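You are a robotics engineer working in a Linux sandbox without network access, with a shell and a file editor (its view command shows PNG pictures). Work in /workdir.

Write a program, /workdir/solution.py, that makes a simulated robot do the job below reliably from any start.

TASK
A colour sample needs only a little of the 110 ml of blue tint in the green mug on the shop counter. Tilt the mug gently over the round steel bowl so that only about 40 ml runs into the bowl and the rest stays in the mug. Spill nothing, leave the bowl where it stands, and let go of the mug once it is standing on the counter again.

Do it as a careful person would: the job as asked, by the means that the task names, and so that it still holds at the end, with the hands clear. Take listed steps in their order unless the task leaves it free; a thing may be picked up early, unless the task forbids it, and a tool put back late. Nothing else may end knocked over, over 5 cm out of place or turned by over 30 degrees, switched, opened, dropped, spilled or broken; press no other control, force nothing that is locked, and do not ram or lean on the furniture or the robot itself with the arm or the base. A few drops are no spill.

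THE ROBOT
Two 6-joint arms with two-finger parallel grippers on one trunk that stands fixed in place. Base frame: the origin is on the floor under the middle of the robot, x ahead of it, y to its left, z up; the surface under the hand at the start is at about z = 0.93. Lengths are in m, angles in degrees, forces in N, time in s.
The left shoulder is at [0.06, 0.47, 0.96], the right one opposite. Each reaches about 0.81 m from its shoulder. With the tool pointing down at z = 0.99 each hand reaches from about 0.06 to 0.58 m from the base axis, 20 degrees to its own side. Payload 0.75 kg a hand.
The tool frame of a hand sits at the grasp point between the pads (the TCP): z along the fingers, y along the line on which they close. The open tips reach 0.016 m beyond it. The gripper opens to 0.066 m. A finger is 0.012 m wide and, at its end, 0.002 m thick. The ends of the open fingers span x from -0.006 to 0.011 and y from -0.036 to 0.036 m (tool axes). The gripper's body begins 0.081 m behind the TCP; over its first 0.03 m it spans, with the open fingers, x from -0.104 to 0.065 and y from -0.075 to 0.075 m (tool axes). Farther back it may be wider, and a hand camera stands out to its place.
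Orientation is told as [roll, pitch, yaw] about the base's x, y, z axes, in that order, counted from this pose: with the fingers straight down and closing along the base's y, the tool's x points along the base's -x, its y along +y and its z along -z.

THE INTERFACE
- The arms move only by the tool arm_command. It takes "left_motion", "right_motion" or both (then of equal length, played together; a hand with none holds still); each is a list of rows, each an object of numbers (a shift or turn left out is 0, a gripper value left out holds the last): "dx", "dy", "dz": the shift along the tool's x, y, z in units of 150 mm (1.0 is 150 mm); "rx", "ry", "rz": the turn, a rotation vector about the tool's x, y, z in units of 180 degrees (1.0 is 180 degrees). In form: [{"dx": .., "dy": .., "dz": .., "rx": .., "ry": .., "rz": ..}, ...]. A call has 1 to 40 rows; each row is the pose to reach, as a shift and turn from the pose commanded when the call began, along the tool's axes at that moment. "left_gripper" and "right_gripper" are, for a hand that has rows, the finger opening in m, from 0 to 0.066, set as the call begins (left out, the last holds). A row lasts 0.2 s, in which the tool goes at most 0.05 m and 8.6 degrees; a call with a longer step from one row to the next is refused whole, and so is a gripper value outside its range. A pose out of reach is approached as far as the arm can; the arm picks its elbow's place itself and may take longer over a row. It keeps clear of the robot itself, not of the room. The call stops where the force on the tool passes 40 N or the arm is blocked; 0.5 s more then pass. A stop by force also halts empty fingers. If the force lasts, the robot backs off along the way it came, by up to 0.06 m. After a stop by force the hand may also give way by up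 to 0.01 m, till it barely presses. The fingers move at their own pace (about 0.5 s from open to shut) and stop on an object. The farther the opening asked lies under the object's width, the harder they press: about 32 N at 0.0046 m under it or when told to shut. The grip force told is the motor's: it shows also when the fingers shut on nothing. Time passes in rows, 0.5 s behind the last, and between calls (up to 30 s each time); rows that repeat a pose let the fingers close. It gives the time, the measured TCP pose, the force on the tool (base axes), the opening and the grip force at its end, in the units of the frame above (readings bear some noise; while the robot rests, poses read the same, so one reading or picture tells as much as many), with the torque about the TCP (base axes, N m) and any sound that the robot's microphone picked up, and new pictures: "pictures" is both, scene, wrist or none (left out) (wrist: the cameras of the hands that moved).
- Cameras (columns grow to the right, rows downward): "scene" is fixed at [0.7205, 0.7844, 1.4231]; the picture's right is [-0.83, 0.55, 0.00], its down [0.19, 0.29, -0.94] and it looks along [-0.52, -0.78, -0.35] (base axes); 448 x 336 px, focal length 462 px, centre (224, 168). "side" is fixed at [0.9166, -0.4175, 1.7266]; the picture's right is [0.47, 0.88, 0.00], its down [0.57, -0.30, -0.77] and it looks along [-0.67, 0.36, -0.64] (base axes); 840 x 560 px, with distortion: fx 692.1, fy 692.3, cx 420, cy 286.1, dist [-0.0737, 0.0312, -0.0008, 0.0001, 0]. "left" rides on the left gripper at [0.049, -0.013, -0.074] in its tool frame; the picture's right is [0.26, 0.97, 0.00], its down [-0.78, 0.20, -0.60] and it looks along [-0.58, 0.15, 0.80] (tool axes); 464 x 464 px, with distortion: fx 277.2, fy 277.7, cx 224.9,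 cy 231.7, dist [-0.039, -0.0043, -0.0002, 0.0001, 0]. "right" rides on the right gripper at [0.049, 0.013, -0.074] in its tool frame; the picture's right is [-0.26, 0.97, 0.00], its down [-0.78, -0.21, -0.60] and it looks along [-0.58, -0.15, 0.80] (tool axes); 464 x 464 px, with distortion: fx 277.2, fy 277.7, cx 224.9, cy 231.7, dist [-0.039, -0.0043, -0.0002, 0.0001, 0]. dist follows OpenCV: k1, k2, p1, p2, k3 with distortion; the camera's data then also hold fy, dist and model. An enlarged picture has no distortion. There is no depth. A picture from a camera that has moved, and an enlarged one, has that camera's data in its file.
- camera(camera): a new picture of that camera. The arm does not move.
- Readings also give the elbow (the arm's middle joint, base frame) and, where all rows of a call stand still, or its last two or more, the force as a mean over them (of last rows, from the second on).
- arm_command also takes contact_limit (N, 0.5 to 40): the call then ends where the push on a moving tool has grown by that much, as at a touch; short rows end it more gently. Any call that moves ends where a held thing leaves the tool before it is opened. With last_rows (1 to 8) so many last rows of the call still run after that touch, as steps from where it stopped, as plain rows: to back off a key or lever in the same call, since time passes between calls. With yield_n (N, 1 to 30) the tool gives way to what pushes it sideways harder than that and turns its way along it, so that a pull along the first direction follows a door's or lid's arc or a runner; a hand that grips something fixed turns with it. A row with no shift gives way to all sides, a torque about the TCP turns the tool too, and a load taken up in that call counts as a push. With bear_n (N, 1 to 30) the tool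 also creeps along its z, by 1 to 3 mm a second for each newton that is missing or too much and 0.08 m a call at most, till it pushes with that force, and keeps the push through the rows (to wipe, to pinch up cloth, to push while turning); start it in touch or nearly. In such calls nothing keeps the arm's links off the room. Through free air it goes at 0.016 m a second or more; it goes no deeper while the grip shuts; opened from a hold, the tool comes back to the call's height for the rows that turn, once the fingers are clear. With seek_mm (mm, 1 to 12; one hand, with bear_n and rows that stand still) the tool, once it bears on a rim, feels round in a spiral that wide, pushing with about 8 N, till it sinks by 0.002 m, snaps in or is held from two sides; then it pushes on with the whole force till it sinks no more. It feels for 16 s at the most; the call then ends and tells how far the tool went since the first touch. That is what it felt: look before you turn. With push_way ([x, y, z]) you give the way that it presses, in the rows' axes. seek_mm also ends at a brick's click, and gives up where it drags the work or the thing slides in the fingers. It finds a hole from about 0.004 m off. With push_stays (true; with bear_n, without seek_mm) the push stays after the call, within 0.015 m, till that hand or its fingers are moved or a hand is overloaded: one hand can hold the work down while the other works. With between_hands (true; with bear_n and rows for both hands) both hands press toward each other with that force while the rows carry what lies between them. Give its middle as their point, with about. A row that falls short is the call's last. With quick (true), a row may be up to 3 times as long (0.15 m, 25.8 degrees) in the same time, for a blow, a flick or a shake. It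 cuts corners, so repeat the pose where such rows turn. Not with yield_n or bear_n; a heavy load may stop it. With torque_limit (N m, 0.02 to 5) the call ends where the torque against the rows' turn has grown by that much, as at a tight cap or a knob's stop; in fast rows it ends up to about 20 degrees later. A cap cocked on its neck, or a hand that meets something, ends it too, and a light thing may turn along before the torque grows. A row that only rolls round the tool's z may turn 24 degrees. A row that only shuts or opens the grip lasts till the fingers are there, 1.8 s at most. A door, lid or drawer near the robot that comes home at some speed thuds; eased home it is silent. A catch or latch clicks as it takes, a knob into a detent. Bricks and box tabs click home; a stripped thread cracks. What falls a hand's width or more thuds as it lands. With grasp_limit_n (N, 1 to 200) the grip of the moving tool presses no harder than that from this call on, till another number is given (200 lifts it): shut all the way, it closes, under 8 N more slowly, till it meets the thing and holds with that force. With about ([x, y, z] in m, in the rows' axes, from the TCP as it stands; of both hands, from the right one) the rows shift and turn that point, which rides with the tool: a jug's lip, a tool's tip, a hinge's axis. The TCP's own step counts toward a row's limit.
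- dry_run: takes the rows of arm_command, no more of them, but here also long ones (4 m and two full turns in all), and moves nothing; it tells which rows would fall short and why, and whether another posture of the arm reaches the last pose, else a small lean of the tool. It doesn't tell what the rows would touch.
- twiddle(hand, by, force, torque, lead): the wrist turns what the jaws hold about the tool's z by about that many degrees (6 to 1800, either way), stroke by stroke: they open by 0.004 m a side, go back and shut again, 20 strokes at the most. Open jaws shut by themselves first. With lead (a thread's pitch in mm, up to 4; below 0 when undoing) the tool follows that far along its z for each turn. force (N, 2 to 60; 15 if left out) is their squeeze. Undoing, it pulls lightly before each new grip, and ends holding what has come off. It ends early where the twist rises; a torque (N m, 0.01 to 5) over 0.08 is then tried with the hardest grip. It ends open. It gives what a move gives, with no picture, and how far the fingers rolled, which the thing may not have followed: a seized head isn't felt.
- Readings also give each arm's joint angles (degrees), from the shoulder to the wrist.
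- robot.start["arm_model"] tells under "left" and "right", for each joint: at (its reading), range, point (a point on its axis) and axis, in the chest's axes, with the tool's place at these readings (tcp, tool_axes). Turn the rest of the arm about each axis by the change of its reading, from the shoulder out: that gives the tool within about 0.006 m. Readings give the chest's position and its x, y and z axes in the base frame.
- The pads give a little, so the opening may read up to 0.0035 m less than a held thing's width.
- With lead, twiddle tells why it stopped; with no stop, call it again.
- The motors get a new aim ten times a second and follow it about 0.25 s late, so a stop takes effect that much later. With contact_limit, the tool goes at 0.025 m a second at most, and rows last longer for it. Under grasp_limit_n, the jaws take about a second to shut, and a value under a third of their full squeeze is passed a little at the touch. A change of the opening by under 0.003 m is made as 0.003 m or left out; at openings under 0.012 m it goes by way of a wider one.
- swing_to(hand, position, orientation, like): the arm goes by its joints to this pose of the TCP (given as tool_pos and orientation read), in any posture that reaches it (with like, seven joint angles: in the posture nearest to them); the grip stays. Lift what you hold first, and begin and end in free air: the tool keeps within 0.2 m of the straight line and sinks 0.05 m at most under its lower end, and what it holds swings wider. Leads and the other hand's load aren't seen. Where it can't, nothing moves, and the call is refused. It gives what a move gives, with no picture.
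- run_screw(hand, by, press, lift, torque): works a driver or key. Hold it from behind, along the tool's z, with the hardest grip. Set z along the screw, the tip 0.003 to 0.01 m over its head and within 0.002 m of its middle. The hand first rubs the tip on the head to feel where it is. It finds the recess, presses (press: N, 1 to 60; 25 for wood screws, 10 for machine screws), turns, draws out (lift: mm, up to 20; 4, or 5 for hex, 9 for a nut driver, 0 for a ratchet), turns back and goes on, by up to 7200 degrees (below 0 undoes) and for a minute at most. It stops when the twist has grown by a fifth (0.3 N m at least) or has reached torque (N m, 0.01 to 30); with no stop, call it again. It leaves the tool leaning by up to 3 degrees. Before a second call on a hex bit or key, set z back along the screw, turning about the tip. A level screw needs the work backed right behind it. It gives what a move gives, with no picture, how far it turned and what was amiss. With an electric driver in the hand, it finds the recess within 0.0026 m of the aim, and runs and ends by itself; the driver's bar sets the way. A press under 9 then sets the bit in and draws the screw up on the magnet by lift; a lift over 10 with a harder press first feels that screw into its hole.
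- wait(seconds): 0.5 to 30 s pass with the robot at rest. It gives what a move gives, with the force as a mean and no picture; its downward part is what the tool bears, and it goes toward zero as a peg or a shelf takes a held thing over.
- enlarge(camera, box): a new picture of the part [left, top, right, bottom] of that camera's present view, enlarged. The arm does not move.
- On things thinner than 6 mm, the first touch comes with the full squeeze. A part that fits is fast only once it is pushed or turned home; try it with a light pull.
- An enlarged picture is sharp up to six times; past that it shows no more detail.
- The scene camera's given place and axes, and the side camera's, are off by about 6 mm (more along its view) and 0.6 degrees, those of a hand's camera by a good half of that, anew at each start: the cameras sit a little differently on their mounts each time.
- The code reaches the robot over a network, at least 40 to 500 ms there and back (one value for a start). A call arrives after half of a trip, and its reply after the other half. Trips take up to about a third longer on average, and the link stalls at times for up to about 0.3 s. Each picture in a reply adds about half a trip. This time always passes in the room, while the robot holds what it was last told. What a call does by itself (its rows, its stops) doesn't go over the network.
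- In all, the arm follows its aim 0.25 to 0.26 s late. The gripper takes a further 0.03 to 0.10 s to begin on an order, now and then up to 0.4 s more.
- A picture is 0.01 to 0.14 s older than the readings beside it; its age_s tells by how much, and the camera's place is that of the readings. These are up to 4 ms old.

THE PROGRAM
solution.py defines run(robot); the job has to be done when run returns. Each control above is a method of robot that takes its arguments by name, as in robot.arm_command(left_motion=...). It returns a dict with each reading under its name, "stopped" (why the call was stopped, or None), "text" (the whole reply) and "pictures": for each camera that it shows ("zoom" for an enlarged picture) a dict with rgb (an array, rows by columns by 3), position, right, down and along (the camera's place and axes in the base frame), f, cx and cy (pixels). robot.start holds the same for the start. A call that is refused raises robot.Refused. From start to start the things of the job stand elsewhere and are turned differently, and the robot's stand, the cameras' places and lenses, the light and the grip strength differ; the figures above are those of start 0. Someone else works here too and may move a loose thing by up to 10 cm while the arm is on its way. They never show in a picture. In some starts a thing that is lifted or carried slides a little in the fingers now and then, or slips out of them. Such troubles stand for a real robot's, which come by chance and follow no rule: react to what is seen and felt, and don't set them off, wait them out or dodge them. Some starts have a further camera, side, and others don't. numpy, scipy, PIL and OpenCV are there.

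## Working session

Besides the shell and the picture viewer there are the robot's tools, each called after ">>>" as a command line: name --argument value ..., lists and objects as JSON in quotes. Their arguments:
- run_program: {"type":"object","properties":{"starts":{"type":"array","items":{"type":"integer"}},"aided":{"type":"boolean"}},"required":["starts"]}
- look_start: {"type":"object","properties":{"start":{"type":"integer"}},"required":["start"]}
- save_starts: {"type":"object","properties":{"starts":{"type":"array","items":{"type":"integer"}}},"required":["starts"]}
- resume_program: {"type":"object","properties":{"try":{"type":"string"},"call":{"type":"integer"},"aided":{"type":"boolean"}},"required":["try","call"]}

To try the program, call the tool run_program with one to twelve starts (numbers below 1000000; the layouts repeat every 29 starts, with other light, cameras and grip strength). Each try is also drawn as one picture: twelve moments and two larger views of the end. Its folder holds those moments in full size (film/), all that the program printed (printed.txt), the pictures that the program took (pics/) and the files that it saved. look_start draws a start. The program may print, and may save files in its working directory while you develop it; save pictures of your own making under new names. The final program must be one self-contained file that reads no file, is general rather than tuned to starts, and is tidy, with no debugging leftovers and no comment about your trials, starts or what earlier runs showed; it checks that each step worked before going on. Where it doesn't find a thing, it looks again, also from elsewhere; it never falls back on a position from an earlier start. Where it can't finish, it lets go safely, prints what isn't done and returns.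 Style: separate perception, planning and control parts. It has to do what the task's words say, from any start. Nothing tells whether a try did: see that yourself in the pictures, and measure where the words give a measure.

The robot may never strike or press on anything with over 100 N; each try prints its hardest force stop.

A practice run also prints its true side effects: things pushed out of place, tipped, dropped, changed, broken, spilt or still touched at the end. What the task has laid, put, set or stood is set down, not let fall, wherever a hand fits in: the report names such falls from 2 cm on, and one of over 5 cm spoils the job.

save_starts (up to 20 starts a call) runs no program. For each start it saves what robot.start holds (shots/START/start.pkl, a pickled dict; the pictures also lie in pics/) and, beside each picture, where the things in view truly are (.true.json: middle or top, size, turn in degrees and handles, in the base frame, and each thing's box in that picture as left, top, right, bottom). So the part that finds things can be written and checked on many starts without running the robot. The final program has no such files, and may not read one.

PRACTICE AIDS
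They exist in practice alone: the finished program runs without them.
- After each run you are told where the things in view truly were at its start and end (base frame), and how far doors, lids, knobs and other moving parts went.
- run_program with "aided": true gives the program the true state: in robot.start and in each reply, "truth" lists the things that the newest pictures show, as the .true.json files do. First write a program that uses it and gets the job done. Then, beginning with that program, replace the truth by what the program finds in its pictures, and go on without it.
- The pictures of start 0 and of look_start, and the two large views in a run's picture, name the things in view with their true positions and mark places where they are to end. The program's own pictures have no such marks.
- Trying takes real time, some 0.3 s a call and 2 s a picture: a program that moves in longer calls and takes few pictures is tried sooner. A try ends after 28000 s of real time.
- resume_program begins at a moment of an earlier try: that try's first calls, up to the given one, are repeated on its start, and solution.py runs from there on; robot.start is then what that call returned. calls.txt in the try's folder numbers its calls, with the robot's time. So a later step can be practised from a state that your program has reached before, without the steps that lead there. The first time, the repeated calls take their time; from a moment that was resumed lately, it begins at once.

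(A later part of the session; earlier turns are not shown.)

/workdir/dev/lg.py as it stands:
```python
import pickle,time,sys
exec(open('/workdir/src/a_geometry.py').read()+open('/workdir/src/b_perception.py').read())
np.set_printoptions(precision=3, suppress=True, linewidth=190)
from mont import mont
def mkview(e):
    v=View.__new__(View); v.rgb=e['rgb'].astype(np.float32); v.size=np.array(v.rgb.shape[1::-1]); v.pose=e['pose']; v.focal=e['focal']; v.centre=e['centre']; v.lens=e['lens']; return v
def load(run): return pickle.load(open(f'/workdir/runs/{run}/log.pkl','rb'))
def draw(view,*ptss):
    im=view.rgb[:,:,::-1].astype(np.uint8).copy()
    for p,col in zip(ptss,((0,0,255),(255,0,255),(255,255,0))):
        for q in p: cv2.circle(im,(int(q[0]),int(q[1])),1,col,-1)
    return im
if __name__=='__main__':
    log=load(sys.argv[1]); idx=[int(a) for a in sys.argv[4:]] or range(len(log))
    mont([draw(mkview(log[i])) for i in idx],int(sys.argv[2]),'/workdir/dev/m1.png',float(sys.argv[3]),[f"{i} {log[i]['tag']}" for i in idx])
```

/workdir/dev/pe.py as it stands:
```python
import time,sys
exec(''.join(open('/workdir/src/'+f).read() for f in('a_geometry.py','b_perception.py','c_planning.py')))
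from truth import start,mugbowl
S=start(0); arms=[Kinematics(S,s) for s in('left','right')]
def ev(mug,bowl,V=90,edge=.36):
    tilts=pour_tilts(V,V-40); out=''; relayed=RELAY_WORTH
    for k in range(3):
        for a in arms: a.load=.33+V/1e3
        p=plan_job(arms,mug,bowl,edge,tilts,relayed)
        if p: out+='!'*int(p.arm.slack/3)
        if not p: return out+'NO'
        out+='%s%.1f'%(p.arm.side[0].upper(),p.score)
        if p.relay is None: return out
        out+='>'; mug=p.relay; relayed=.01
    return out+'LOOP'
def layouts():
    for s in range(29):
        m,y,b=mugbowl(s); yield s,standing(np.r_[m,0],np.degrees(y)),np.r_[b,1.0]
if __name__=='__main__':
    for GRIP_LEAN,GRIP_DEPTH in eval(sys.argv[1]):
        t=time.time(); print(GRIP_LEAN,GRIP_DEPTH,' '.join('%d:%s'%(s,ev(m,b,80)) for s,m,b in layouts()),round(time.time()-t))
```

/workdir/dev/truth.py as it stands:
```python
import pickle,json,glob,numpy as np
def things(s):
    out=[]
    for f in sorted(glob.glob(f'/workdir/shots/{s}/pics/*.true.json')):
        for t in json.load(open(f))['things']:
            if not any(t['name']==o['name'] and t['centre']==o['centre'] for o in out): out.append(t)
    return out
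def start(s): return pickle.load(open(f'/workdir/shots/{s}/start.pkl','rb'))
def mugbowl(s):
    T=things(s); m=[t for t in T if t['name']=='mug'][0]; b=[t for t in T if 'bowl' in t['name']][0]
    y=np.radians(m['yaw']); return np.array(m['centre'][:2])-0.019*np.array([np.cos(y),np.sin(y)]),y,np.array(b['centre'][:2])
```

>>> run_program --starts '[226,227,228,229,230,231,232,233,235,236,240,268]'

```text
start 226: the program ran to its end; ended at 302 s after 236 calls; force stops 0; side effects: mug tipped; spilled 92 ml or g; something was spilt; picture: runs/029_start226/film.png
truly, at the start (base frame, m): mug middle [0.479, 0.159, 0.977], turned 47.0 degrees; cleaner bowl middle [0.442, -0.108, 0.965], turned -47.0 degrees; button blank middle [0.563, -0.46, 0.937], turned 0.0 degrees; button blank middle [0.563, -0.4, 0.937], turned 0.0 degrees; coat button middle [0.56, -0.59, 0.937], turned 0.0 degrees; blank dish middle [0.585, -0.425, 0.941], turned 90.0 degrees; coat button middle [0.56, -0.63, 0.937], turned 0.0 degrees; leather disc middle [0.606, -0.46, 0.935], turned 0.0 degrees; leather disc middle [0.606, -0.4, 0.935], turned 0.0 degrees; coat button middle [0.56, -0.67, 0.937], turned 0.0 degrees; coat button middle [0.61, -0.59, 0.937], turned 0.0 degrees; button dish middle [0.585, -0.65, 0.941], turned 90.0 degrees; coat button middle [0.61, -0.63, 0.937], turned 0.0 degrees; coat button middle [0.56, -0.71, 0.937], turned 0.0 degrees; leather luggage tag middle [0.57, -0.245, 0.931], turned 90.0 degrees; coat button middle [0.61, -0.67, 0.937], turned 0.0 degrees
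truly, at the end (base frame, m): mug middle [0.487, 0.013, 0.961], turned 85.0 degrees; cleaner bowl middle [0.442, -0.108, 0.965], turned -47.0 degrees; button blank middle [0.563, -0.46, 0.937], turned 0.0 degrees; button blank middle [0.563, -0.4, 0.937], turned 0.0 degrees
truly, parts that move: wool winder crank turns from 0 (shut) to 360 (open) degrees: -0 at the start, -0 to -0 on the way, -0 at the end; ribbon meter crank turns from 0 (shut) to 360 (open) degrees: -0 at the start, -0 to -0 on the way, -0 at the end; wool winder turntable turns from 0 (shut) to 360 (open) degrees: -0 at the start, -0 to -0 on the way, -0 at the end; ribbon meter turntable turns from 0 (shut) to 360 (open) degrees: -0 at the start, -0 to -0 on the way, -0 at the end; eyelet press lever turns from 0 (shut) to 55 (open) degrees: -0 at the start, -0 to -0 on the way, -0 at the end; eyelet press ram slides from 0 (shut) to 37 (open) mm: 0 at the start, 0 to 0 on the way, 0 at the end; eyelet press punch slides from 0 (shut) to 10 (open) mm: -0 at the start, -0 to -0 on the way, -0 at the end; ribbon pinch lever turns from 0 (shut) to 60 (open) degrees: 0 at the start, 0 to 0 on the way, 0 at the end
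  23 mug left [0.473 0.148] hdl 46 V 109.3 rest 69.3
  23 plan left score 8.1 az 60 (array([0.381, 0.017]), 40)
  78 mug left [0.379 0.016] hdl 40 V 108.7 rest 68.7
  94 mug right [0.374 0.013] hdl 42 V 108.6 rest 68.6
  94 plan right score 11.6 az -60 False
 113 BOWL HIDDEN [ 0.442 -0.115  1.   ]
Beginning anew: the right arm was stopped: stopped in row 8 (right hand): the held thing left the tool; the commanded pose is now 
While freeing the hand, the mug has slipped out of the fingers.
Giving up: the standing mug's handle and contents could not be made out.
Not done: about 0 ml of 40 ml have been poured.

start 227: the program ran to its end; ended at 130 s after 98 calls; force stops 0; side effects: none; picture: runs/029_start227/film.png
truly, at the start (base frame, m): mug middle [0.448, 0.275, 0.977], turned 92.0 degrees; cleaner bowl middle [0.418, 0.001, 0.965], turned -31.0 degrees; coat button middle [0.56, -0.49, 0.937], turned 0.0 degrees; coat button middle [0.56, -0.53, 0.937], turned 0.0 degrees; coat button middle [0.56, -0.57, 0.937], turned 0.0 degrees; button blank middle [0.563, -0.36, 0.937], turned 0.0 degrees; coat button middle [0.56, -0.61, 0.937], turned 0.0 degrees; button dish middle [0.585, -0.55, 0.941], turned 90.0 degrees; coat button middle [0.61, -0.49, 0.937], turned 0.0 degrees; wool cone middle [0.606, 0.315, 0.99], turned 0.0 degrees; button blank middle [0.563, -0.3, 0.937], turned 0.0 degrees; coat button middle [0.61, -0.53, 0.937], turned 0.0 degrees; blank dish middle [0.585, -0.325, 0.941], turned 90.0 degrees; wool cone middle [0.606, 0.2, 0.99], turned 0.0 degrees; coat button middle [0.61, -0.57, 0.937], turned 0.0 degrees; leather disc middle [0.606, -0.36, 0.935], turned 0.0 degrees
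truly, at the end (base frame, m): mug middle [0.449, 0.276, 0.977], turned 92.0 degrees; cleaner bowl middle [0.418, 0.001, 0.965], turned -31.0 degrees; coat button middle [0.56, -0.49, 0.937], turned 0.0 degrees
truly, parts that move: wool winder crank turns from 0 (shut) to 360 (open) degrees: -0 at the start, -0 to -0 on the way, -0 at the end; ribbon meter crank turns from 0 (shut) to 360 (open) degrees: -0 at the start, -0 to -0 on the way, -0 at the end; wool winder turntable turns from 0 (shut) to 360 (open) degrees: -0 at the start, -0 to -0 on the way, -0 at the end; ribbon meter turntable turns from 0 (shut) to 360 (open) degrees: -0 at the start, -0 to -0 on the way, -0 at the end; eyelet press lever turns from 0 (shut) to 55 (open) degrees: -0 at the start, -0 to -0 on the way, -0 at the end; eyelet press ram slides from 0 (shut) to 37 (open) mm: 0 at the start, 0 to 0 on the way, 0 at the end; eyelet press punch slides from 0 (shut) to 10 (open) mm: -0 at the start, -0 to -0 on the way, -0 at the end
  21 mug left [0.441 0.251] hdl 90 V 83.5 rest 43.5
  21 plan left score 12.2 az 60 False
  58 stance lip 155 heading 210 inset 32 [54. 61. 67. 73. 80.]
  84 V 44.8 tilt 78.0 head 3.8
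 118 mug left [0.443 0.253] hdl 90 V 41.7 rest 43.5
Done: about 42 ml of 40 ml have been poured.

start 228: the program ran to its end; ended at 204 s after 124 calls; force stops 0; side effects: none; picture: runs/029_start228/film.png
truly, at the start (base frame, m): mug middle [0.429, 0.324, 0.977], turned 81.0 degrees; cleaner bowl middle [0.338, -0.136, 0.965], turned 162.0 degrees; button blank middle [0.563, -0.46, 0.937], turned 0.0 degrees; button blank middle [0.563, -0.4, 0.937], turned 0.0 degrees; wool cone middle [0.575, 0.134, 0.99], turned 0.0 degrees; coat button middle [0.56, -0.59, 0.937], turned 0.0 degrees; blank dish middle [0.585, -0.425, 0.941], turned 90.0 degrees; wool cone middle [0.575, 0.249, 0.99], turned 0.0 degrees; coat button middle [0.56, -0.63, 0.937], turned 0.0 degrees; leather disc middle [0.606, -0.46, 0.935], turned 0.0 degrees; leather disc middle [0.606, -0.4, 0.935], turned 0.0 degrees; coat button middle [0.56, -0.67, 0.937], turned 0.0 degrees; coat button middle [0.61, -0.59, 0.937], turned 0.0 degrees; button dish middle [0.585, -0.65, 0.941], turned 90.0 degrees; coat button middle [0.61, -0.63, 0.937], turned 0.0 degrees; coat button middle [0.56, -0.71, 0.937], turned 0.0 degrees
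truly, at the end (base frame, m): mug middle [0.362, 0.02, 0.977], turned 73.0 degrees; cleaner bowl middle [0.338, -0.136, 0.965], turned 162.0 degrees
truly, parts that move: ribbon meter crank turns from 0 (shut) to 360 (open) degrees: -0 at the start, -0 to -0 on the way, -0 at the end; ribbon meter zero key slides from 0 (shut) to 3 (open) mm: -0 at the start, -0 to -0 on the way, -0 at the end; ribbon meter turntable turns from 0 (shut) to 360 (open) degrees: -0 at the start, -0 to -0 on the way, -0 at the end; ribbon pinch lever turns from 0 (shut) to 60 (open) degrees: 0 at the start, 0 to 0 on the way, 0 at the end; wool winder crank turns from 0 (shut) to 360 (open) degrees: -0 at the start, -0 to -0 on the way, -0 at the end; wool winder turntable turns from 0 (shut) to 360 (open) degrees: -0 at the start, -0 to -0 on the way, -0 at the end
  23 mug left [0.412 0.311] hdl 80 V 101.3 rest 61.3
  23 plan left score 8.4 az -70 (array([0.354, 0.013]), 80)
  94 mug left [0.349 0.02 ] hdl 78 V 102.2 rest 62.2
 109 mug right [ 0.359 -0.002] hdl 84 V 100.0 rest 60.0
 109 plan right score 12.6 az -100 False
 140 stance lip -153 heading 260 inset 0 [51. 57. 64. 70. 76.]
 163 V 59.5 tilt 72.2 head 1.8
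 193 mug right [ 0.36  -0.002] hdl 78 V 59.3 rest 60.0
Done: about 41 ml of 40 ml have been poured.

start 229: the program ran to its end; ended at 203 s after 133 calls; force stops 0; side effects: none; picture: runs/029_start229/film.png
truly, at the start (base frame, m): mug middle [0.439, 0.321, 0.977], turned -74.0 degrees; cleaner bowl middle [0.435, -0.165, 0.965], turned 33.0 degrees; button blank middle [0.613, -0.46, 0.937], turned 0.0 degrees; button blank middle [0.613, -0.4, 0.937], turned 0.0 degrees; coat button middle [0.61, -0.59, 0.937], turned 0.0 degrees; blank dish middle [0.635, -0.425, 0.941], turned 90.0 degrees; coat button middle [0.61, -0.63, 0.937], turned 0.0 degrees; wool cone middle [0.625, 0.219, 0.99], turned 0.0 degrees; leather disc middle [0.656, -0.46, 0.935], turned 0.0 degrees; leather disc middle [0.656, -0.4, 0.935], turned 0.0 degrees; coat button middle [0.61, -0.67, 0.937], turned 0.0 degrees; wool cone middle [0.625, 0.334, 0.99], turned 0.0 degrees; coat button middle [0.66, -0.59, 0.937], turned 0.0 degrees; button dish middle [0.635, -0.65, 0.941], turned 90.0 degrees
truly, at the end (base frame, m): mug middle [0.378, -0.023, 0.977], turned -77.0 degrees; cleaner bowl middle [0.435, -0.165, 0.965], turned 33.0 degrees
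truly, parts that move: ribbon meter crank turns from 0 (shut) to 360 (open) degrees: -0 at the start, -0 to -0 on the way, -0 at the end; ribbon meter turntable turns from 0 (shut) to 360 (open) degrees: -0 at the start, -0 to -0 on the way, -0 at the end; ribbon pinch lever turns from 0 (shut) to 60 (open) degrees: 0 at the start, 0 to 0 on the way, 0 at the end; wool winder crank turns from 0 (shut) to 360 (open) degrees: -0 at the start, -0 to -0 on the way, -0 at the end; wool winder turntable turns from 0 (shut) to 360 (open) degrees: -0 at the start, -0 to -0 on the way, -0 at the end; eyelet press lever turns from 0 (shut) to 55 (open) degrees: -0 at the start, -0 to -0 on the way, -0 at the end; eyelet press ram slides from 0 (shut) to 37 (open) mm: 0 at the start, 0 to 0 on the way, 0 at the end; eyelet press punch slides from 0 (shut) to 10 (open) mm: -0 at the start, -0 to -0 on the way, -0 at the end
  26 mug left [0.436 0.344] hdl -78 V 99.9 rest 59.9
  26 plan left score 8.3 az 90 (array([ 0.376, -0.001]), -80)
  99 mug right [ 0.377 -0.001] hdl -74 V 100.6 rest 60.6
  99 plan right score 12.7 az 60 False
 120 BOWL HIDDEN [ 0.435 -0.173  1.   ]
 134 stance lip -155 heading 250 inset 0 [51. 57. 63. 70. 76.]
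 162 V 61.8 tilt 74.1 head 3.9
 192 mug right [ 0.377 -0.   ] hdl -76 V 55.9 rest 60.6
Done: about 45 ml of 40 ml have been poured.

start 230: the program ran to its end; ended at 195 s after 132 calls; force stops 0; side effects: none; picture: runs/029_start230/film.png
truly, at the start (base frame, m): mug middle [0.511, 0.129, 0.977], turned 50.0 degrees; cleaner bowl middle [0.403, -0.138, 0.965], turned -62.0 degrees; button blank middle [0.613, -0.45, 0.937], turned 0.0 degrees; button blank middle [0.613, -0.51, 0.937], turned 0.0 degrees; blank dish middle [0.635, -0.475, 0.941], turned 90.0 degrees; coat button middle [0.61, -0.64, 0.937], turned 0.0 degrees; leather disc middle [0.656, -0.45, 0.935], turned 0.0 degrees; leather disc middle [0.656, -0.51, 0.935], turned 0.0 degrees; ribbon reel middle [0.67, 0.425, 0.944], turned 0.0 degrees; leather luggage tag middle [0.62, -0.295, 0.931], turned 90.0 degrees; coat button middle [0.61, -0.68, 0.937], turned 0.0 degrees
truly, at the end (base frame, m): mug middle [0.383, 0.012, 0.977], turned 40.0 degrees; cleaner bowl middle [0.403, -0.138, 0.965], turned -62.0 degrees
truly, parts that move: ribbon meter crank turns from 0 (shut) to 360 (open) degrees: -0 at the start, -0 to -0 on the way, -0 at the end; wool winder crank turns from 0 (shut) to 360 (open) degrees: -0 at the start, -0 to -0 on the way, -0 at the end; wool winder turntable turns from 0 (shut) to 360 (open) degrees: -0 at the start, -0 to -0 on the way, -0 at the end; ribbon meter turntable turns from 0 (shut) to 360 (open) degrees: -0 at the start, -0 to -0 on the way, -0 at the end; eyelet press lever turns from 0 (shut) to 55 (open) degrees: -0 at the start, -0 to -0 on the way, -0 at the end
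  24 mug left [0.501 0.119] hdl 46 V 108.5 rest 68.5
  24 plan left score 8.3 az 60 (array([0.37 , 0.005]), 40)
  77 mug left [0.371 0.005] hdl 40 V 109.3 rest 69.3
  92 mug right [ 0.364 -0.015] hdl 44 V 107.3 rest 67.3
  92 plan right score 12.8 az -60 False
 121 stance lip -140 heading 250 inset 0 [50. 56. 62. 68. 74.]
 154 V 69.0 tilt 73.2 head 4.5
 184 mug right [ 0.364 -0.016] hdl 42 V 71.4 rest 67.3
Done: about 36 ml of 40 ml have been poured.

start 231: the program ran to its end; ended at 131 s after 87 calls; force stops 0; side effects: none; picture: runs/029_start231/film.png
truly, at the start (base frame, m): mug middle [0.5, 0.175, 0.977], turned 59.0 degrees; cleaner bowl middle [0.438, -0.012, 0.965], turned 148.0 degrees; coat button middle [0.61, -0.48, 0.937], turned 0.0 degrees; coat button middle [0.61, -0.44, 0.937], turned 0.0 degrees; coat button middle [0.61, -0.52, 0.937], turned 0.0 degrees; coat button middle [0.61, -0.56, 0.937], turned 0.0 degrees; ribbon reel middle [0.625, 0.424, 0.944], turned 0.0 degrees; ribbon reel middle [0.625, 0.539, 0.944], turned 0.0 degrees; button dish middle [0.635, -0.5, 0.941], turned 90.0 degrees; button blank middle [0.613, -0.31, 0.937], turned 0.0 degrees; wool cone middle [0.625, 0.279, 0.99], turned 0.0 degrees; coat button middle [0.66, -0.48, 0.937], turned 0.0 degrees; coat button middle [0.66, -0.44, 0.937], turned 0.0 degrees; coat button middle [0.66, -0.52, 0.937], turned 0.0 degrees; coat button middle [0.66, -0.56, 0.937], turned 0.0 degrees; button blank middle [0.613, -0.25, 0.937], turned 0.0 degrees
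truly, at the end (base frame, m): mug middle [0.501, 0.17, 0.977], turned 56.0 degrees; cleaner bowl middle [0.438, -0.012, 0.965], turned 148.0 degrees
truly, parts that move: wool winder crank turns from 0 (shut) to 360 (open) degrees: -0 at the start, -0 to -0 on the way, -0 at the end; wool winder turntable turns from 0 (shut) to 360 (open) degrees: -0 at the start, -0 to -0 on the way, -0 at the end; ribbon meter crank turns from 0 (shut) to 360 (open) degrees: -0 at the start, -0 to -0 on the way, -0 at the end; eyelet press ram slides from 0 (shut) to 37 (open) mm: 0 at the start, 0 to 0 on the way, 0 at the end; eyelet press punch slides from 0 (shut) to 10 (open) mm: -0 at the start, -0 to -0 on the way, -0 at the end; eyelet press lever turns from 0 (shut) to 55 (open) degrees: -0 at the start, -0 to -0 on the way, -0 at the end
  24 mug left [0.498 0.159] hdl 58 V 91.1 rest 51.1
  24 plan left score 11.0 az 60 False
  56 stance lip 138 heading 200 inset 0 [53. 59. 65. 72. 78.]
  84 V 53.5 tilt 75.4 head 3.4
 117 mug left [0.497 0.154] hdl 54 V 49.2 rest 51.1
Done: about 42 ml of 40 ml have been poured.

start 232: the program ran to its end; ended at 238 s after 156 calls; force stops 0; side effects: none; picture: runs/029_start232/film.png
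truly, at the start (base frame, m): mug middle [0.403, 0.245, 0.977], turned 70.0 degrees; cleaner bowl middle [0.437, -0.097, 0.965], turned 26.0 degrees; button blank middle [0.563, -0.46, 0.937], turned 0.0 degrees; button blank middle [0.563, -0.4, 0.937], turned 0.0 degrees; coat button middle [0.56, -0.59, 0.937], turned 0.0 degrees; blank dish middle [0.585, -0.425, 0.941], turned 90.0 degrees; wool cone middle [0.575, 0.203, 0.99], turned 0.0 degrees; coat button middle [0.56, -0.63, 0.937], turned 0.0 degrees; leather disc middle [0.606, -0.46, 0.935], turned 0.0 degrees; leather disc middle [0.606, -0.4, 0.935], turned 0.0 degrees; wool cone middle [0.575, 0.318, 0.99], turned 0.0 degrees; coat button middle [0.56, -0.67, 0.937], turned 0.0 degrees; coat button middle [0.61, -0.59, 0.937], turned 0.0 degrees; button dish middle [0.585, -0.65, 0.941], turned 90.0 degrees; coat button middle [0.61, -0.63, 0.937], turned 0.0 degrees; coat button middle [0.56, -0.71, 0.937], turned 0.0 degrees
truly, at the end (base frame, m): mug middle [0.387, 0.035, 0.977], turned 65.0 degrees; cleaner bowl middle [0.437, -0.097, 0.965], turned 26.0 degrees
truly, parts that move: ribbon meter crank turns from 0 (shut) to 360 (open) degrees: -0 at the start, -0 to -0 on the way, -0 at the end; wool winder crank turns from 0 (shut) to 360 (open) degrees: -0 at the start, -0 to -0 on the way, -0 at the end; ribbon meter zero key slides from 0 (shut) to 3 (open) mm: -0 at the start, -0 to -0 on the way, -0 at the end; ribbon meter turntable turns from 0 (shut) to 360 (open) degrees: -0 at the start, -0 to -0 on the way, -0 at the end; ribbon pinch lever turns from 0 (shut) to 60 (open) degrees: 0 at the start, 0 to 0 on the way, 0 at the end; wool winder turntable turns from 0 (shut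) to 360 (open) degrees: -0 at the start, -0 to -0 on the way, -0 at the end; eyelet press lever turns from 0 (shut) to 55 (open) degrees: -0 at the start, -0 to -0 on the way, -0 at the end; eyelet press ram slides from 0 (shut) to 37 (open) mm: 0 at the start, 0 to 0 on the way, 0 at the end
  21 mug left [0.403 0.234] hdl 68 V 85.2 rest 45.2
  21 plan left score 7.6 az -60 (array([0.379, 0.022]), 70)
  89 mug left [0.384 0.022] hdl 76 V 84.5 rest 44.5
 104 mug right [0.379 0.015] hdl 78 V 83.6 rest 43.6
 104 plan right score 7.0 az -130 False
 150 stance lip -152 heading 130 inset 12 [54. 61. 67. 73. 80.]
 184 V 43.9 tilt 79.0 head 4.3
 228 mug right [0.38  0.014] hdl 66 V 39.3 rest 43.6
Done: about 44 ml of 40 ml have been poured.

start 233: the program ran to its end; ended at 209 s after 133 calls; force stops 0; side effects: none; picture: runs/029_start233/film.png
truly, at the start (base frame, m): mug middle [0.407, 0.217, 0.977], turned 71.0 degrees; cleaner bowl middle [0.38, -0.138, 0.965], turned 128.0 degrees; button blank middle [0.563, -0.46, 0.937], turned 0.0 degrees; button blank middle [0.563, -0.4, 0.937], turned 0.0 degrees; coat button middle [0.56, -0.59, 0.937], turned 0.0 degrees; blank dish middle [0.585, -0.425, 0.941], turned 90.0 degrees; coat button middle [0.56, -0.63, 0.937], turned 0.0 degrees; leather disc middle [0.606, -0.46, 0.935], turned 0.0 degrees; leather disc middle [0.606, -0.4, 0.935], turned 0.0 degrees; coat button middle [0.56, -0.67, 0.937], turned 0.0 degrees; ribbon reel middle [0.632, 0.475, 0.944], turned 0.0 degrees; coat button middle [0.61, -0.59, 0.937], turned 0.0 degrees; button dish middle [0.585, -0.65, 0.941], turned 90.0 degrees; ribbon reel middle [0.632, 0.36, 0.944], turned 0.0 degrees; coat button middle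 [0.61, -0.63, 0.937], turned 0.0 degrees; coat button middle [0.56, -0.71, 0.937], turned 0.0 degrees
truly, at the end (base frame, m): mug middle [0.376, 0.02, 0.977], turned 77.0 degrees; cleaner bowl middle [0.38, -0.138, 0.965], turned 128.0 degrees
truly, parts that move: ribbon meter crank turns from 0 (shut) to 360 (open) degrees: -0 at the start, -0 to -0 on the way, -0 at the end; wool winder crank turns from 0 (shut) to 360 (open) degrees: -0 at the start, -0 to -0 on the way, -0 at the end; ribbon meter turntable turns from 0 (shut) to 360 (open) degrees: -0 at the start, -0 to -0 on the way, -0 at the end; wool winder turntable turns from 0 (shut) to 360 (open) degrees: -0 at the start, -0 to -0 on the way, -0 at the end; eyelet press lever turns from 0 (shut) to 55 (open) degrees: -0 at the start, -0 to -0 on the way, -0 at the end; eyelet press ram slides from 0 (shut) to 37 (open) mm: 0 at the start, 0 to 0 on the way, 0 at the end; eyelet press punch slides from 0 (shut) to 10 (open) mm: -0 at the start, -0 to -0 on the way, -0 at the end
  26 mug left [0.394 0.209] hdl 76 V 106.1 rest 66.1
  26 plan left score 8.3 az -70 (array([0.37, 0.01]), 80)
  93 mug left [0.368 0.014] hdl 82 V 106.0 rest 66.0
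 108 mug right [0.37  0.002] hdl 80 V 105.7 rest 65.7
 108 plan right score 12.9 az -90 False
 136 stance lip -155 heading 250 inset 0 [50. 56. 62. 69. 75.]
 168 V 67.9 tilt 73.9 head 4.8
 197 mug right [0.37  0.002] hdl 78 V 64.8 rest 65.7
Done: about 41 ml of 40 ml have been poured.

start 235: the program ran to its end; ended at 154 s after 93 calls; force stops 0; side effects: none; picture: runs/029_start235/film.png
truly, at the start (base frame, m): mug middle [0.475, 0.125, 0.977], turned -31.0 degrees; cleaner bowl middle [0.392, -0.089, 0.965], turned -124.0 degrees; button blank middle [0.613, -0.45, 0.937], turned 0.0 degrees; button blank middle [0.613, -0.51, 0.937], turned 0.0 degrees; blank dish middle [0.635, -0.475, 0.941], turned 90.0 degrees; coat button middle [0.61, -0.64, 0.937], turned 0.0 degrees; leather disc middle [0.656, -0.45, 0.935], turned 0.0 degrees; leather disc middle [0.656, -0.51, 0.935], turned 0.0 degrees; leather luggage tag middle [0.62, -0.295, 0.931], turned 90.0 degrees; coat button middle [0.61, -0.68, 0.937], turned 0.0 degrees; wool cone middle [0.625, 0.123, 0.99], turned 0.0 degrees
truly, at the end (base frame, m): mug middle [0.475, 0.127, 0.977], turned -31.0 degrees; cleaner bowl middle [0.392, -0.089, 0.965], turned -124.0 degrees
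truly, parts that move: ribbon meter crank turns from 0 (shut) to 360 (open) degrees: -0 at the start, -0 to -0 on the way, -0 at the end; wool winder crank turns from 0 (shut) to 360 (open) degrees: -0 at the start, -0 to -0 on the way, -0 at the end; ribbon meter turntable turns from 0 (shut) to 360 (open) degrees: -0 at the start, -0 to -0 on the way, -0 at the end; ribbon meter zero key slides from 0 (shut) to 3 (open) mm: -0 at the start, -0 to -0 on the way, -0 at the end; wool winder turntable turns from 0 (shut) to 360 (open) degrees: -0 at the start, -0 to -0 on the way, -0 at the end; eyelet press lever turns from 0 (shut) to 55 (open) degrees: -0 at the start, -0 to -0 on the way, -0 at the end
  26 mug left [0.467 0.141] hdl -30 V 93.3 rest 53.3
  26 plan left score 9.2 az 140 False
  64 stance lip 140 heading 180 inset 0 [53. 59. 65. 71. 77.]
 103 V 54.6 tilt 76.3 head 4.3
 140 mug left [0.466 0.143] hdl -30 V 50.6 rest 53.3
Done: about 43 ml of 40 ml have been poured.

start 236: the program ran to its end; ended at 339 s after 170 calls; force stops 0; side effects: none; picture: runs/029_start236/film.png
truly, at the start (base frame, m): mug middle [0.398, 0.166, 0.977], turned -44.0 degrees; cleaner bowl middle [0.379, -0.173, 0.965], turned 120.0 degrees; button blank middle [0.563, -0.46, 0.937], turned 0.0 degrees; ribbon reel middle [0.575, 0.475, 0.944], turned 0.0 degrees; button blank middle [0.563, -0.4, 0.937], turned 0.0 degrees; wool cone middle [0.575, 0.33, 0.99], turned 0.0 degrees; coat button middle [0.56, -0.59, 0.937], turned 0.0 degrees; blank dish middle [0.585, -0.425, 0.941], turned 90.0 degrees; ribbon reel middle [0.575, 0.59, 0.944], turned 0.0 degrees; coat button middle [0.56, -0.63, 0.937], turned 0.0 degrees; leather disc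 middle [0.606, -0.46, 0.935], turned 0.0 degrees; leather disc middle [0.606, -0.4, 0.935], turned 0.0 degrees; coat button middle [0.56, -0.67, 0.937], turned 0.0 degrees; coat button middle [0.61, -0.59, 0.937], turned 0.0 degrees; button dish middle [0.585, -0.65, 0.941], turned 90.0 degrees; coat button middle [0.61, -0.63, 0.937], turned 0.0 degrees
truly, at the end (base frame, m): mug middle [0.411, -0.051, 0.977], turned -68.0 degrees; cleaner bowl middle [0.379, -0.173, 0.965], turned 120.0 degrees
truly, parts that move: ribbon meter crank turns from 0 (shut) to 360 (open) degrees: -0 at the start, -0 to -0 on the way, -0 at the end; wool winder crank turns from 0 (shut) to 360 (open) degrees: -0 at the start, -0 to -0 on the way, -0 at the end; ribbon meter turntable turns from 0 (shut) to 360 (open) degrees: -0 at the start, -0 to -0 on the way, -0 at the end; wool winder turntable turns from 0 (shut) to 360 (open) degrees: -0 at the start, -0 to -0 on the way, -0 at the end; eyelet press lever turns from 0 (shut) to 55 (open) degrees: -0 at the start, -0 to -0 on the way, -0 at the end; eyelet press ram slides from 0 (shut) to 37 (open) mm: 0 at the start, 0 to 0 on the way, 0 at the end; eyelet press punch slides from 0 (shut) to 10 (open) mm: -0 at the start, -0 to -0 on the way, -0 at the end
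  32 mug left [0.387 0.181] hdl -46 V 89.2 rest 49.2
  32 plan left score 8.2 az 80 (array([0.382, 0.001]), -70)
 108 mug left [0.383 0.003] hdl -72 V 89.3 rest 49.3
 124 mug right [ 0.379 -0.003] hdl -72 V 88.1 rest 48.1
 129 plan right score 12.9 az 60 False
Beginning anew: the right arm was stopped: stopped in row 11 (right hand): the held thing left the tool; the commanded pose is now
While freeing the hand, the mug has slipped out of the fingers.
 196 mug right [ 0.397 -0.038] hdl -64 V 88.4 rest 48.4
 196 plan right score 12.9 az 60 False
 247 stance lip -155 heading 250 inset 0 [53. 60. 66. 72. 79.]
 291 V 50.7 tilt 77.9 head 4.8
 326 mug right [ 0.402 -0.036] hdl -70 V 43.2 rest 48.4
Done: about 45 ml of 40 ml have been poured.

start 240: the program ran to its end; ended at 196 s after 131 calls; force stops 0; side effects: none; picture: runs/029_start240/film.png
truly, at the start (base frame, m): mug middle [0.384, 0.174, 0.977], turned -103.0 degrees; cleaner bowl middle [0.314, -0.211, 0.965], turned -93.0 degrees; button blank middle [0.563, -0.45, 0.937], turned 0.0 degrees; button blank middle [0.563, -0.51, 0.937], turned 0.0 degrees; ribbon reel middle [0.575, 0.477, 0.944], turned 0.0 degrees; blank dish middle [0.585, -0.475, 0.941], turned 90.0 degrees; ribbon reel middle [0.575, 0.362, 0.944], turned 0.0 degrees; leather disc middle [0.606, -0.45, 0.935], turned 0.0 degrees; coat button middle [0.56, -0.64, 0.937], turned 0.0 degrees; leather disc middle [0.606, -0.51, 0.935], turned 0.0 degrees; leather luggage tag middle [0.57, -0.295, 0.931], turned 90.0 degrees; coat button middle [0.56, -0.68, 0.937], turned 0.0 degrees; wool cone middle [0.575, 0.217, 0.99], turned 0.0 degrees; coat button middle [0.61, -0.64, 0.937], turned 0.0 degrees;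 coat button middle [0.56, -0.72, 0.937], turned 0.0 degrees; button dish middle [0.585, -0.7, 0.941], turned 90.0 degrees
truly, at the end (base frame, m): mug middle [0.346, -0.034, 0.977], turned -103.0 degrees; cleaner bowl middle [0.314, -0.211, 0.965], turned -93.0 degrees
truly, parts that move: ribbon meter crank turns from 0 (shut) to 360 (open) degrees: -0 at the start, -0 to -0 on the way, -0 at the end; ribbon meter turntable turns from 0 (shut) to 360 (open) degrees: -0 at the start, -0 to -0 on the way, -0 at the end; wool winder crank turns from 0 (shut) to 360 (open) degrees: -0 at the start, -0 to -0 on the way, -0 at the end; ribbon pinch lever turns from 0 (shut) to 60 (open) degrees: 0 at the start, 0 to 0 on the way, 0 at the end; wool winder turntable turns from 0 (shut) to 360 (open) degrees: -0 at the start, -0 to -0 on the way, -0 at the end
  27 mug left [0.388 0.193] hdl -100 V 98.7 rest 58.7
  27 plan left score 8.4 az 110 (array([ 0.348, -0.013]), -100)
  95 mug right [ 0.344 -0.014] hdl -100 V 98.6 rest 58.6
  95 plan right score 12.8 az 90 False
 123 stance lip -155 heading 250 inset 0 [52. 58. 64. 70. 76.]
 155 V 58.4 tilt 75.3 head 4.2
 185 mug right [ 0.345 -0.016] hdl -102 V 55.2 rest 58.6
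Done: about 43 ml of 40 ml have been poured.

start 268: the program ran to its end; ended at 234 s after 141 calls; force stops 0; side effects: none; picture: runs/029_start268/film.png
truly, at the start (base frame, m): mug middle [0.512, 0.189, 0.977], turned 84.0 degrees; cleaner bowl middle [0.436, -0.102, 0.965], turned -34.0 degrees; coat button middle [0.66, -0.49, 0.937], turned 0.0 degrees; coat button middle [0.66, -0.53, 0.937], turned 0.0 degrees; ribbon reel middle [0.675, 0.516, 0.944], turned 0.0 degrees; coat button middle [0.66, -0.57, 0.937], turned 0.0 degrees; ribbon reel middle [0.675, 0.401, 0.944], turned 0.0 degrees; button blank middle [0.663, -0.36, 0.937], turned 0.0 degrees; coat button middle [0.66, -0.61, 0.937], turned 0.0 degrees
truly, at the end (base frame, m): mug middle [0.411, 0.046, 0.977], turned 87.0 degrees; cleaner bowl middle [0.436, -0.102, 0.965], turned -34.0 degrees
truly, parts that move: wool winder crank turns from 0 (shut) to 360 (open) degrees: -0 at the start, -0 to -0 on the way, -0 at the end; wool winder turntable turns from 0 (shut) to 360 (open) degrees: -0 at the start, -0 to -0 on the way, -0 at the end; ribbon meter crank turns from 0 (shut) to 360 (open) degrees: -0 at the start, -0 to -0 on the way, -0 at the end; eyelet press lever turns from 0 (shut) to 55 (open) degrees: -0 at the start, -0 to -0 on the way, -0 at the end; eyelet press ram slides from 0 (shut) to 37 (open) mm: 0 at the start, 0 to 0 on the way, 0 at the end
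  25 mug left [0.502 0.172] hdl 88 V 100.4 rest 60.4
  25 plan left score 4.8 az -80 (array([0.404, 0.034]), 90)
  91 mug left [0.401 0.035] hdl 98 V 100.9 rest 60.9
 106 mug right [0.408 0.025] hdl 94 V 98.8 rest 58.8
 106 plan right score 6.0 az -150 False
 153 stance lip -140 heading 140 inset 12 [52. 58. 64. 70. 76.]
 181 V 60.3 tilt 74.8 head 4.2
 223 mug right [0.411 0.024] hdl 86 V 57.3 rest 58.8
Done: about 42 ml of 40 ml have been poured.
```

```bash
cd /workdir; cut -c1-200 runs/029_start226/full.txt | sed -n 14,60p; echo; cut -c1-200 runs/029_start236/full.txt | sed -n 14,50p
```

```text
  50   hold r34.4 d16.4 lean -22.0/-1.2 az60 w7.3 tilt 0.3 true None F31 q [  61   28   58  -21   86 -109]
  69 bowl [ 0.442 -0.115  1.   ] [array([ 0.461, -0.102]), array([ 0.431, -0.107])]
  78 mug left [0.379 0.016] hdl 40 V 108.7 rest 68.7
  94 mug right [0.374 0.013] hdl 42 V 108.6 rest 68.6
  94 plan right score 11.6 az -60 False
  98   servo [0. 0. 3.] lean 1.9 F33
 100   servo [-1.  1. -1.] lean 1.7 F27
 103   servo [-0.  1. -0.] lean 1.9 F6
 105   servo [-0.  0. -0.] lean 1.9 F14
 107   servo [0. 0. 0.] lean 1.9 F25
 109   hold r34.0 d17.6 lean 23.8/0.2 az-60 w7.5 tilt 1.8 true None F21 q [ 52  32  56   7  69 158]
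 111   hold r34.0 d17.6 lean 23.3/-0.3 az-60 w7.5 tilt 2.5 true None F30 q [ 52  33  50   6  74 159]
 113   hold r34.1 d17.5 lean 23.4/-0.3 az-59 w7.5 tilt 1.7 true None F29 q [ 52  33  49   7  75 159]
 113 BOWL HIDDEN [ 0.442 -0.115  1.   ]
Beginning anew: the right arm was stopped: stopped in row 8 (right hand): the held thing left the tool; the commanded pose is now the measured one.
While freeing the hand, the mug has slipped out of the fingers.
 133 bowl [ 0.437 -0.11   1.   ] [array([ 0.457, -0.097]), array([ 0.43 , -0.106])]
Giving up: the standing mug's handle and contents could not be made out.
Not done: about 0 ml of 40 ml have been poured.

 108 mug left [0.383 0.003] hdl -72 V 89.3 rest 49.3
 124 mug right [ 0.379 -0.003] hdl -72 V 88.1 rest 48.1
 129 plan right score 12.9 az 60 False
 131   servo [2. 0. 6.] lean 2.0 F34
 135   servo [ 2. -0. -1.] lean 1.9 F4
 138   servo [ 1.  0. -1.] lean 1.9 F8
 140   servo [ 0. -0. -0.] lean 1.8 F27
 143   hold r33.9 d15.8 lean 23.9/0.2 az58 w7.0 tilt 2.5 true None F15 q [ 48  33  54  14  73 149]
 146   hold r34.5 d15.5 lean 21.6/-2.2 az57 w6.4 tilt 1.3 true None F16 q [ 48  33  50  13  78 150]
 149   hold r34.5 d15.5 lean 21.5/-2.3 az57 w6.4 tilt 1.8 true None F34 q [ 47  37  42  14  83 151]
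 149 bowlcheck same
Beginning anew: the right arm was stopped: stopped in row 11 (right hand): the held thing left the tool; the commanded pose is now the measured one.
While freeing the hand, the mug has slipped out of the fingers.
 169 bowl [ 0.377 -0.18   1.   ] [array([ 0.373, -0.182]), array([ 0.374, -0.176])]
 196 mug right [ 0.397 -0.038] hdl -64 V 88.4 rest 48.4
 196 plan right score 12.9 az 60 False
 212   servo [4. 2. 7.] lean 2.0 F29
 216   servo [ 1. -0. -1.] lean 2.1 F6
 219   servo [ 1.  0. -1.] lean 1.9 F9
 221   servo [ 0.  0. -0.] lean 1.8 F17
 224   servo [0. 0. 0.] lean 1.9 F19
 226   hold r34.2 d14.7 lean 24.3/0.3 az57 w6.7 tilt 2.9 true None F5 q [ 43  33  54  18  76 135]
 230   hold r34.6 d14.4 lean 22.7/-2.0 az57 w6.4 tilt 0.6 true None F15 q [ 43  33  52  17  79 137]
 232   hold r34.6 d14.5 lean 22.7/-2.2 az57 w6.4 tilt 1.8 true None F33 q [ 43  34  46  18  84 138]
 232 bowlcheck same
 237   hold r34.5 d14.7 lean 22.4/-2.4 az57 w6.4 tilt 17.3 true None F27 q [ 39  21  66  23  68 109]
 241   hold r34.5 d14.6 lean 22.5/-2.1 az57 w6.4 tilt 36.4 true None F22 q [33  9 80 41 63 74]
 244   hold r34.5 d14.7 lean 22.4/-2.2 az57 w6.4 tilt 53.1 true None F17 q [23  7 89 64 70 38]
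 247 bowlcheck same
 247 BOWL lip None coarse [  6. -48.   5.]
 247 stance lip -155 heading 250 inset 0 [53. 60. 66. 72. 79.]
 247   hold r34.5 d14.7 lean 22.4/-2.1 az57 w6.4 tilt 53.6 true None F18 q [23  7 89 64 70 38]
 247 METER tilt 53.0 bias 1.1 up [ 3.2 -0.7]
 255   hold r34.5 d14.6 lean 22.4/-2.0 az56 w6.4 tilt 61.4 true None F19 q [22  5 98 74 68 25]
 255 METER tilt 61.0 bias 1.8 up [ 4.4 -0.2]
 259   hold r34.6 d14.6 lean 22.4/-1.9 az56 w6.4 tilt 64.5 true None F15 q [ 21   5 100  79  68  20]
 259 V 87.9 tilt 64.3 head -0.1
```

View /workdir/runs/029_start226/film.png

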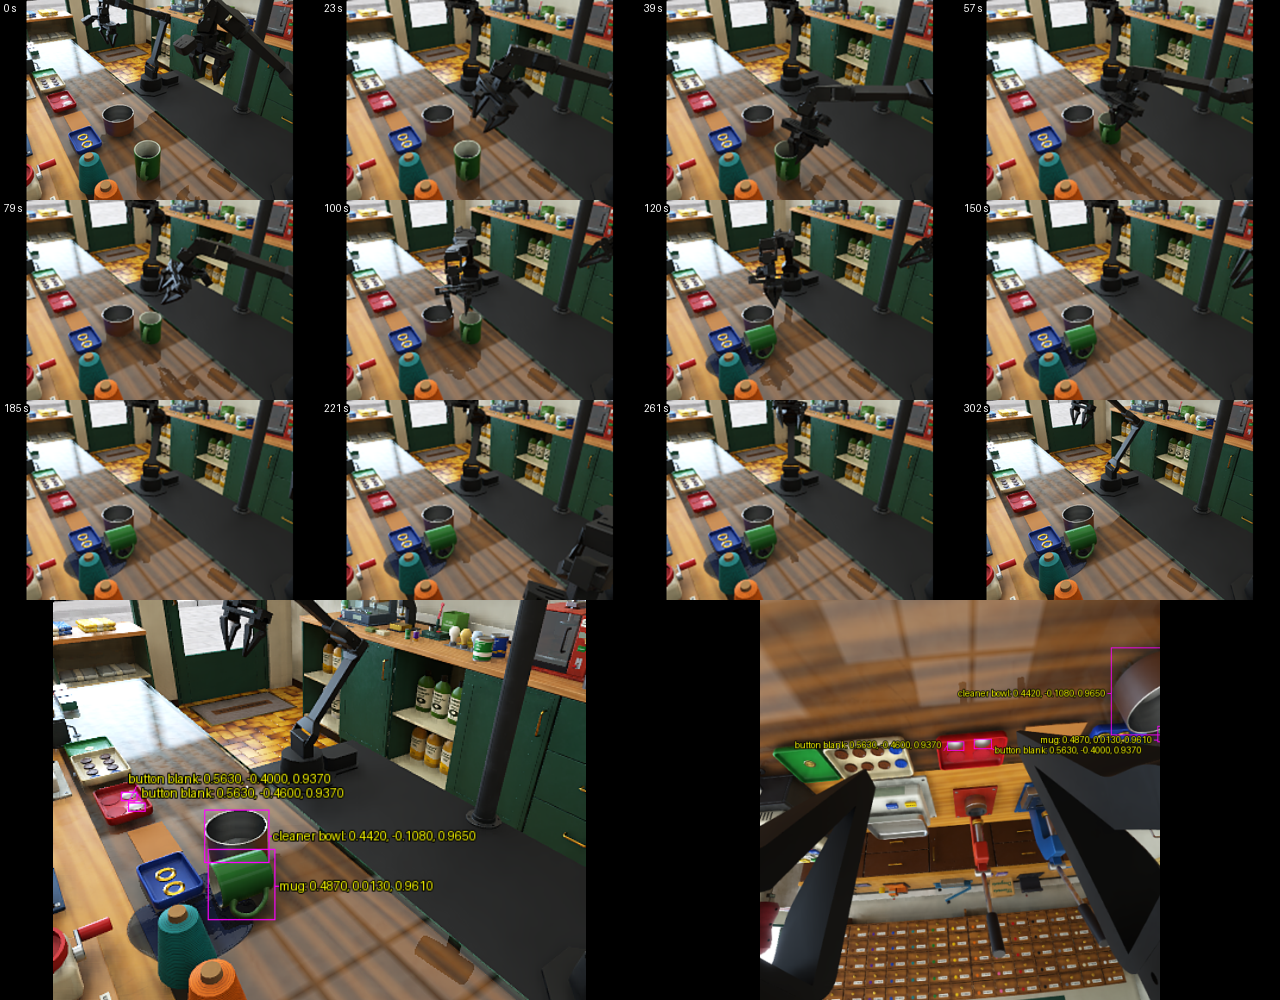

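```bash
cd /workdir/dev; cat gg.py sl.py pe5.py
```

```text
from fr import *
import glob
def G(arm,q,pose):
    el=arm.upper_arm*np.sin(np.radians(q[1]+arm.crook)); wr=el+arm.forearm*np.sin(np.radians(q[1]+q[2]))
    out=level(arm.sign*q[0]); tcp=(pose[:3,3]-arm.shoulder)@out
    mug=tcp+0.035*pose[:3,2]@out
    return 9.8*(.8*el+.85*wr+.3*tcp+.44*mug), el,wr,tcp
if __name__=='__main__':
  for r in sorted(glob.glob('/workdir/runs/02[1-5]*')):
    try: L=[e for e in load(r.split('/')[-1]) if e['tag']=='cmd' and e['held']]
    except Exception as x: print(r,x); continue
    if not L: continue
    rows=[]
    for e in L:
        arm=ARMS[e['side']]; q=arm.joints(e['pose']); rows.append((G(arm,q,e['pose'])[0],wrap(q-e['q0'])[1],wrap(lastaim(e)-q)[1],q[1],q[2],bool(e['stopped']),np.linalg.norm(e['F'])))
    R=np.array(rows); up=R[R[:,1]<-.5]
    print(r[-12:],'maxG %.2f'%R[:,0].max(),'stops',int(R[:,5].sum()),'lifts:',' '.join('%.1f:%.1f'%(a[0],a[2]) for a in up[np.argsort(-up[:,0])][:10]))
from lg import *
import glob
for r in sorted(glob.glob('/workdir/runs/0*/log.pkl')):
    run=r.split('/')[-2]
    if run<sys.argv[1]: continue
    L=load(run); prev=None; out=[]; picks=0
    for e in L:
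        if e['tag']=='servo': prev=None
        if e['tag']=='cmd' and e['stopped'] and 'left the tool' in e['stopped'] and prev is not None:
            m=e['pose']@np.linalg.inv(prev[0]); low=transform(m,circle(.039,24,-.095))[:,2].min()-prev[1]
            out.append('t%.0f OUT from d%.0f (h%.0f tilt%.0f)'%(e['t'],-1e3*prev[0][2,3],1e3*low,angle_between(m[:3,2],UP))); prev=None
        if e['tag'] in('hold','meter') and 'tool' in e:
            G=np.linalg.inv(e['mug'])@e['tool']
            if prev is None: z0=transform(e['mug'],circle(.039,24,-.095))[:,2].mean(); picks+=1
            else:
                z0=prev[1]; d=np.linalg.norm((G-prev[0])[:3,3])
                if d>.0035:
                    low=transform(e['mug'],circle(.039,24,-.095))[:,2].min()-z0
                    out.append('t%.0f d%.0f>%.0f (%.0f; h%.0f tilt%.0f)'%(e['t'],-1e3*prev[0][2,3],-1e3*G[2,3],1e3*d,1e3*low,angle_between(e['mug'][:3,2],UP)))
            prev=G,z0
    print(run,'picks',picks,' | '.join(out))
from pe import *
from truth import things
from multiprocessing import Pool
L={s:(m,b) for s,m,b in layouts()}
def edge(s):
    T=things(s); x=[t['centre'][0]-.325 for t in T if 'dish' in t['name']]+[t['centre'][0]-.30 for t in T if t['name']=='coat button']
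    return min(x) if x else .36
def expo(mugs):
    low=transform(mugs,MUG_POINTS)[...,2].min(axis=1)-COUNTER_Z
    bad=(low>.04)|(angle_between(mugs[:,:3,2],UP)>15)
    c=transform(mugs,np.array([[0,0,-.04]]))[:,0]; d=np.linalg.norm(np.diff(c,axis=0),axis=1)
    return d[~bad[1:]].sum(),d[bad[1:]].sum()
def desc(p,mug,b,t):
    sc,st=plan_pour(p.arm,p.hold,lifted(mug),b,t)
    mg,mugs=carry(p.arm,p.hold,lifted(mug),pouring(st,t[0],p.hold,b),b)
    return '%s%4.1f lip%4.0f hd%4.0f in%2.0f low %3.0f risky %3.0f'%(p.arm.side[0].upper(),p.score,abs(wrap(st.lip-bearing(p.hold[:3,3]))),st.heading,1e3*np.linalg.norm(st.inset),*(1e3*np.array(expo(mugs))))
def job(s,V=95):
    for a in arms: a.load=.33+V/1e3
    m,b=L[s]; t=pour_tilts(V,V-40); o='%2d '%s
    p=plan_direct(arms[0],m,b,t); o+=desc(p,m,b,t) if p else '-'*44
    r=plan_relay(arms,m,b,edge(s)+.006,t)
    if r:
        q=plan_job(arms,r.relay,b,edge(s)+.006,t,.01); o+='  || relay %4.1f %s > '%(r.score,r.relay[:2,3].round(2))+(desc(q,r.relay,b,t) if q and q.relay is None else 'NO')
    return o
if __name__=='__main__':
    print('\n'.join(Pool(2).map(job,eval(sys.argv[1]))))
```

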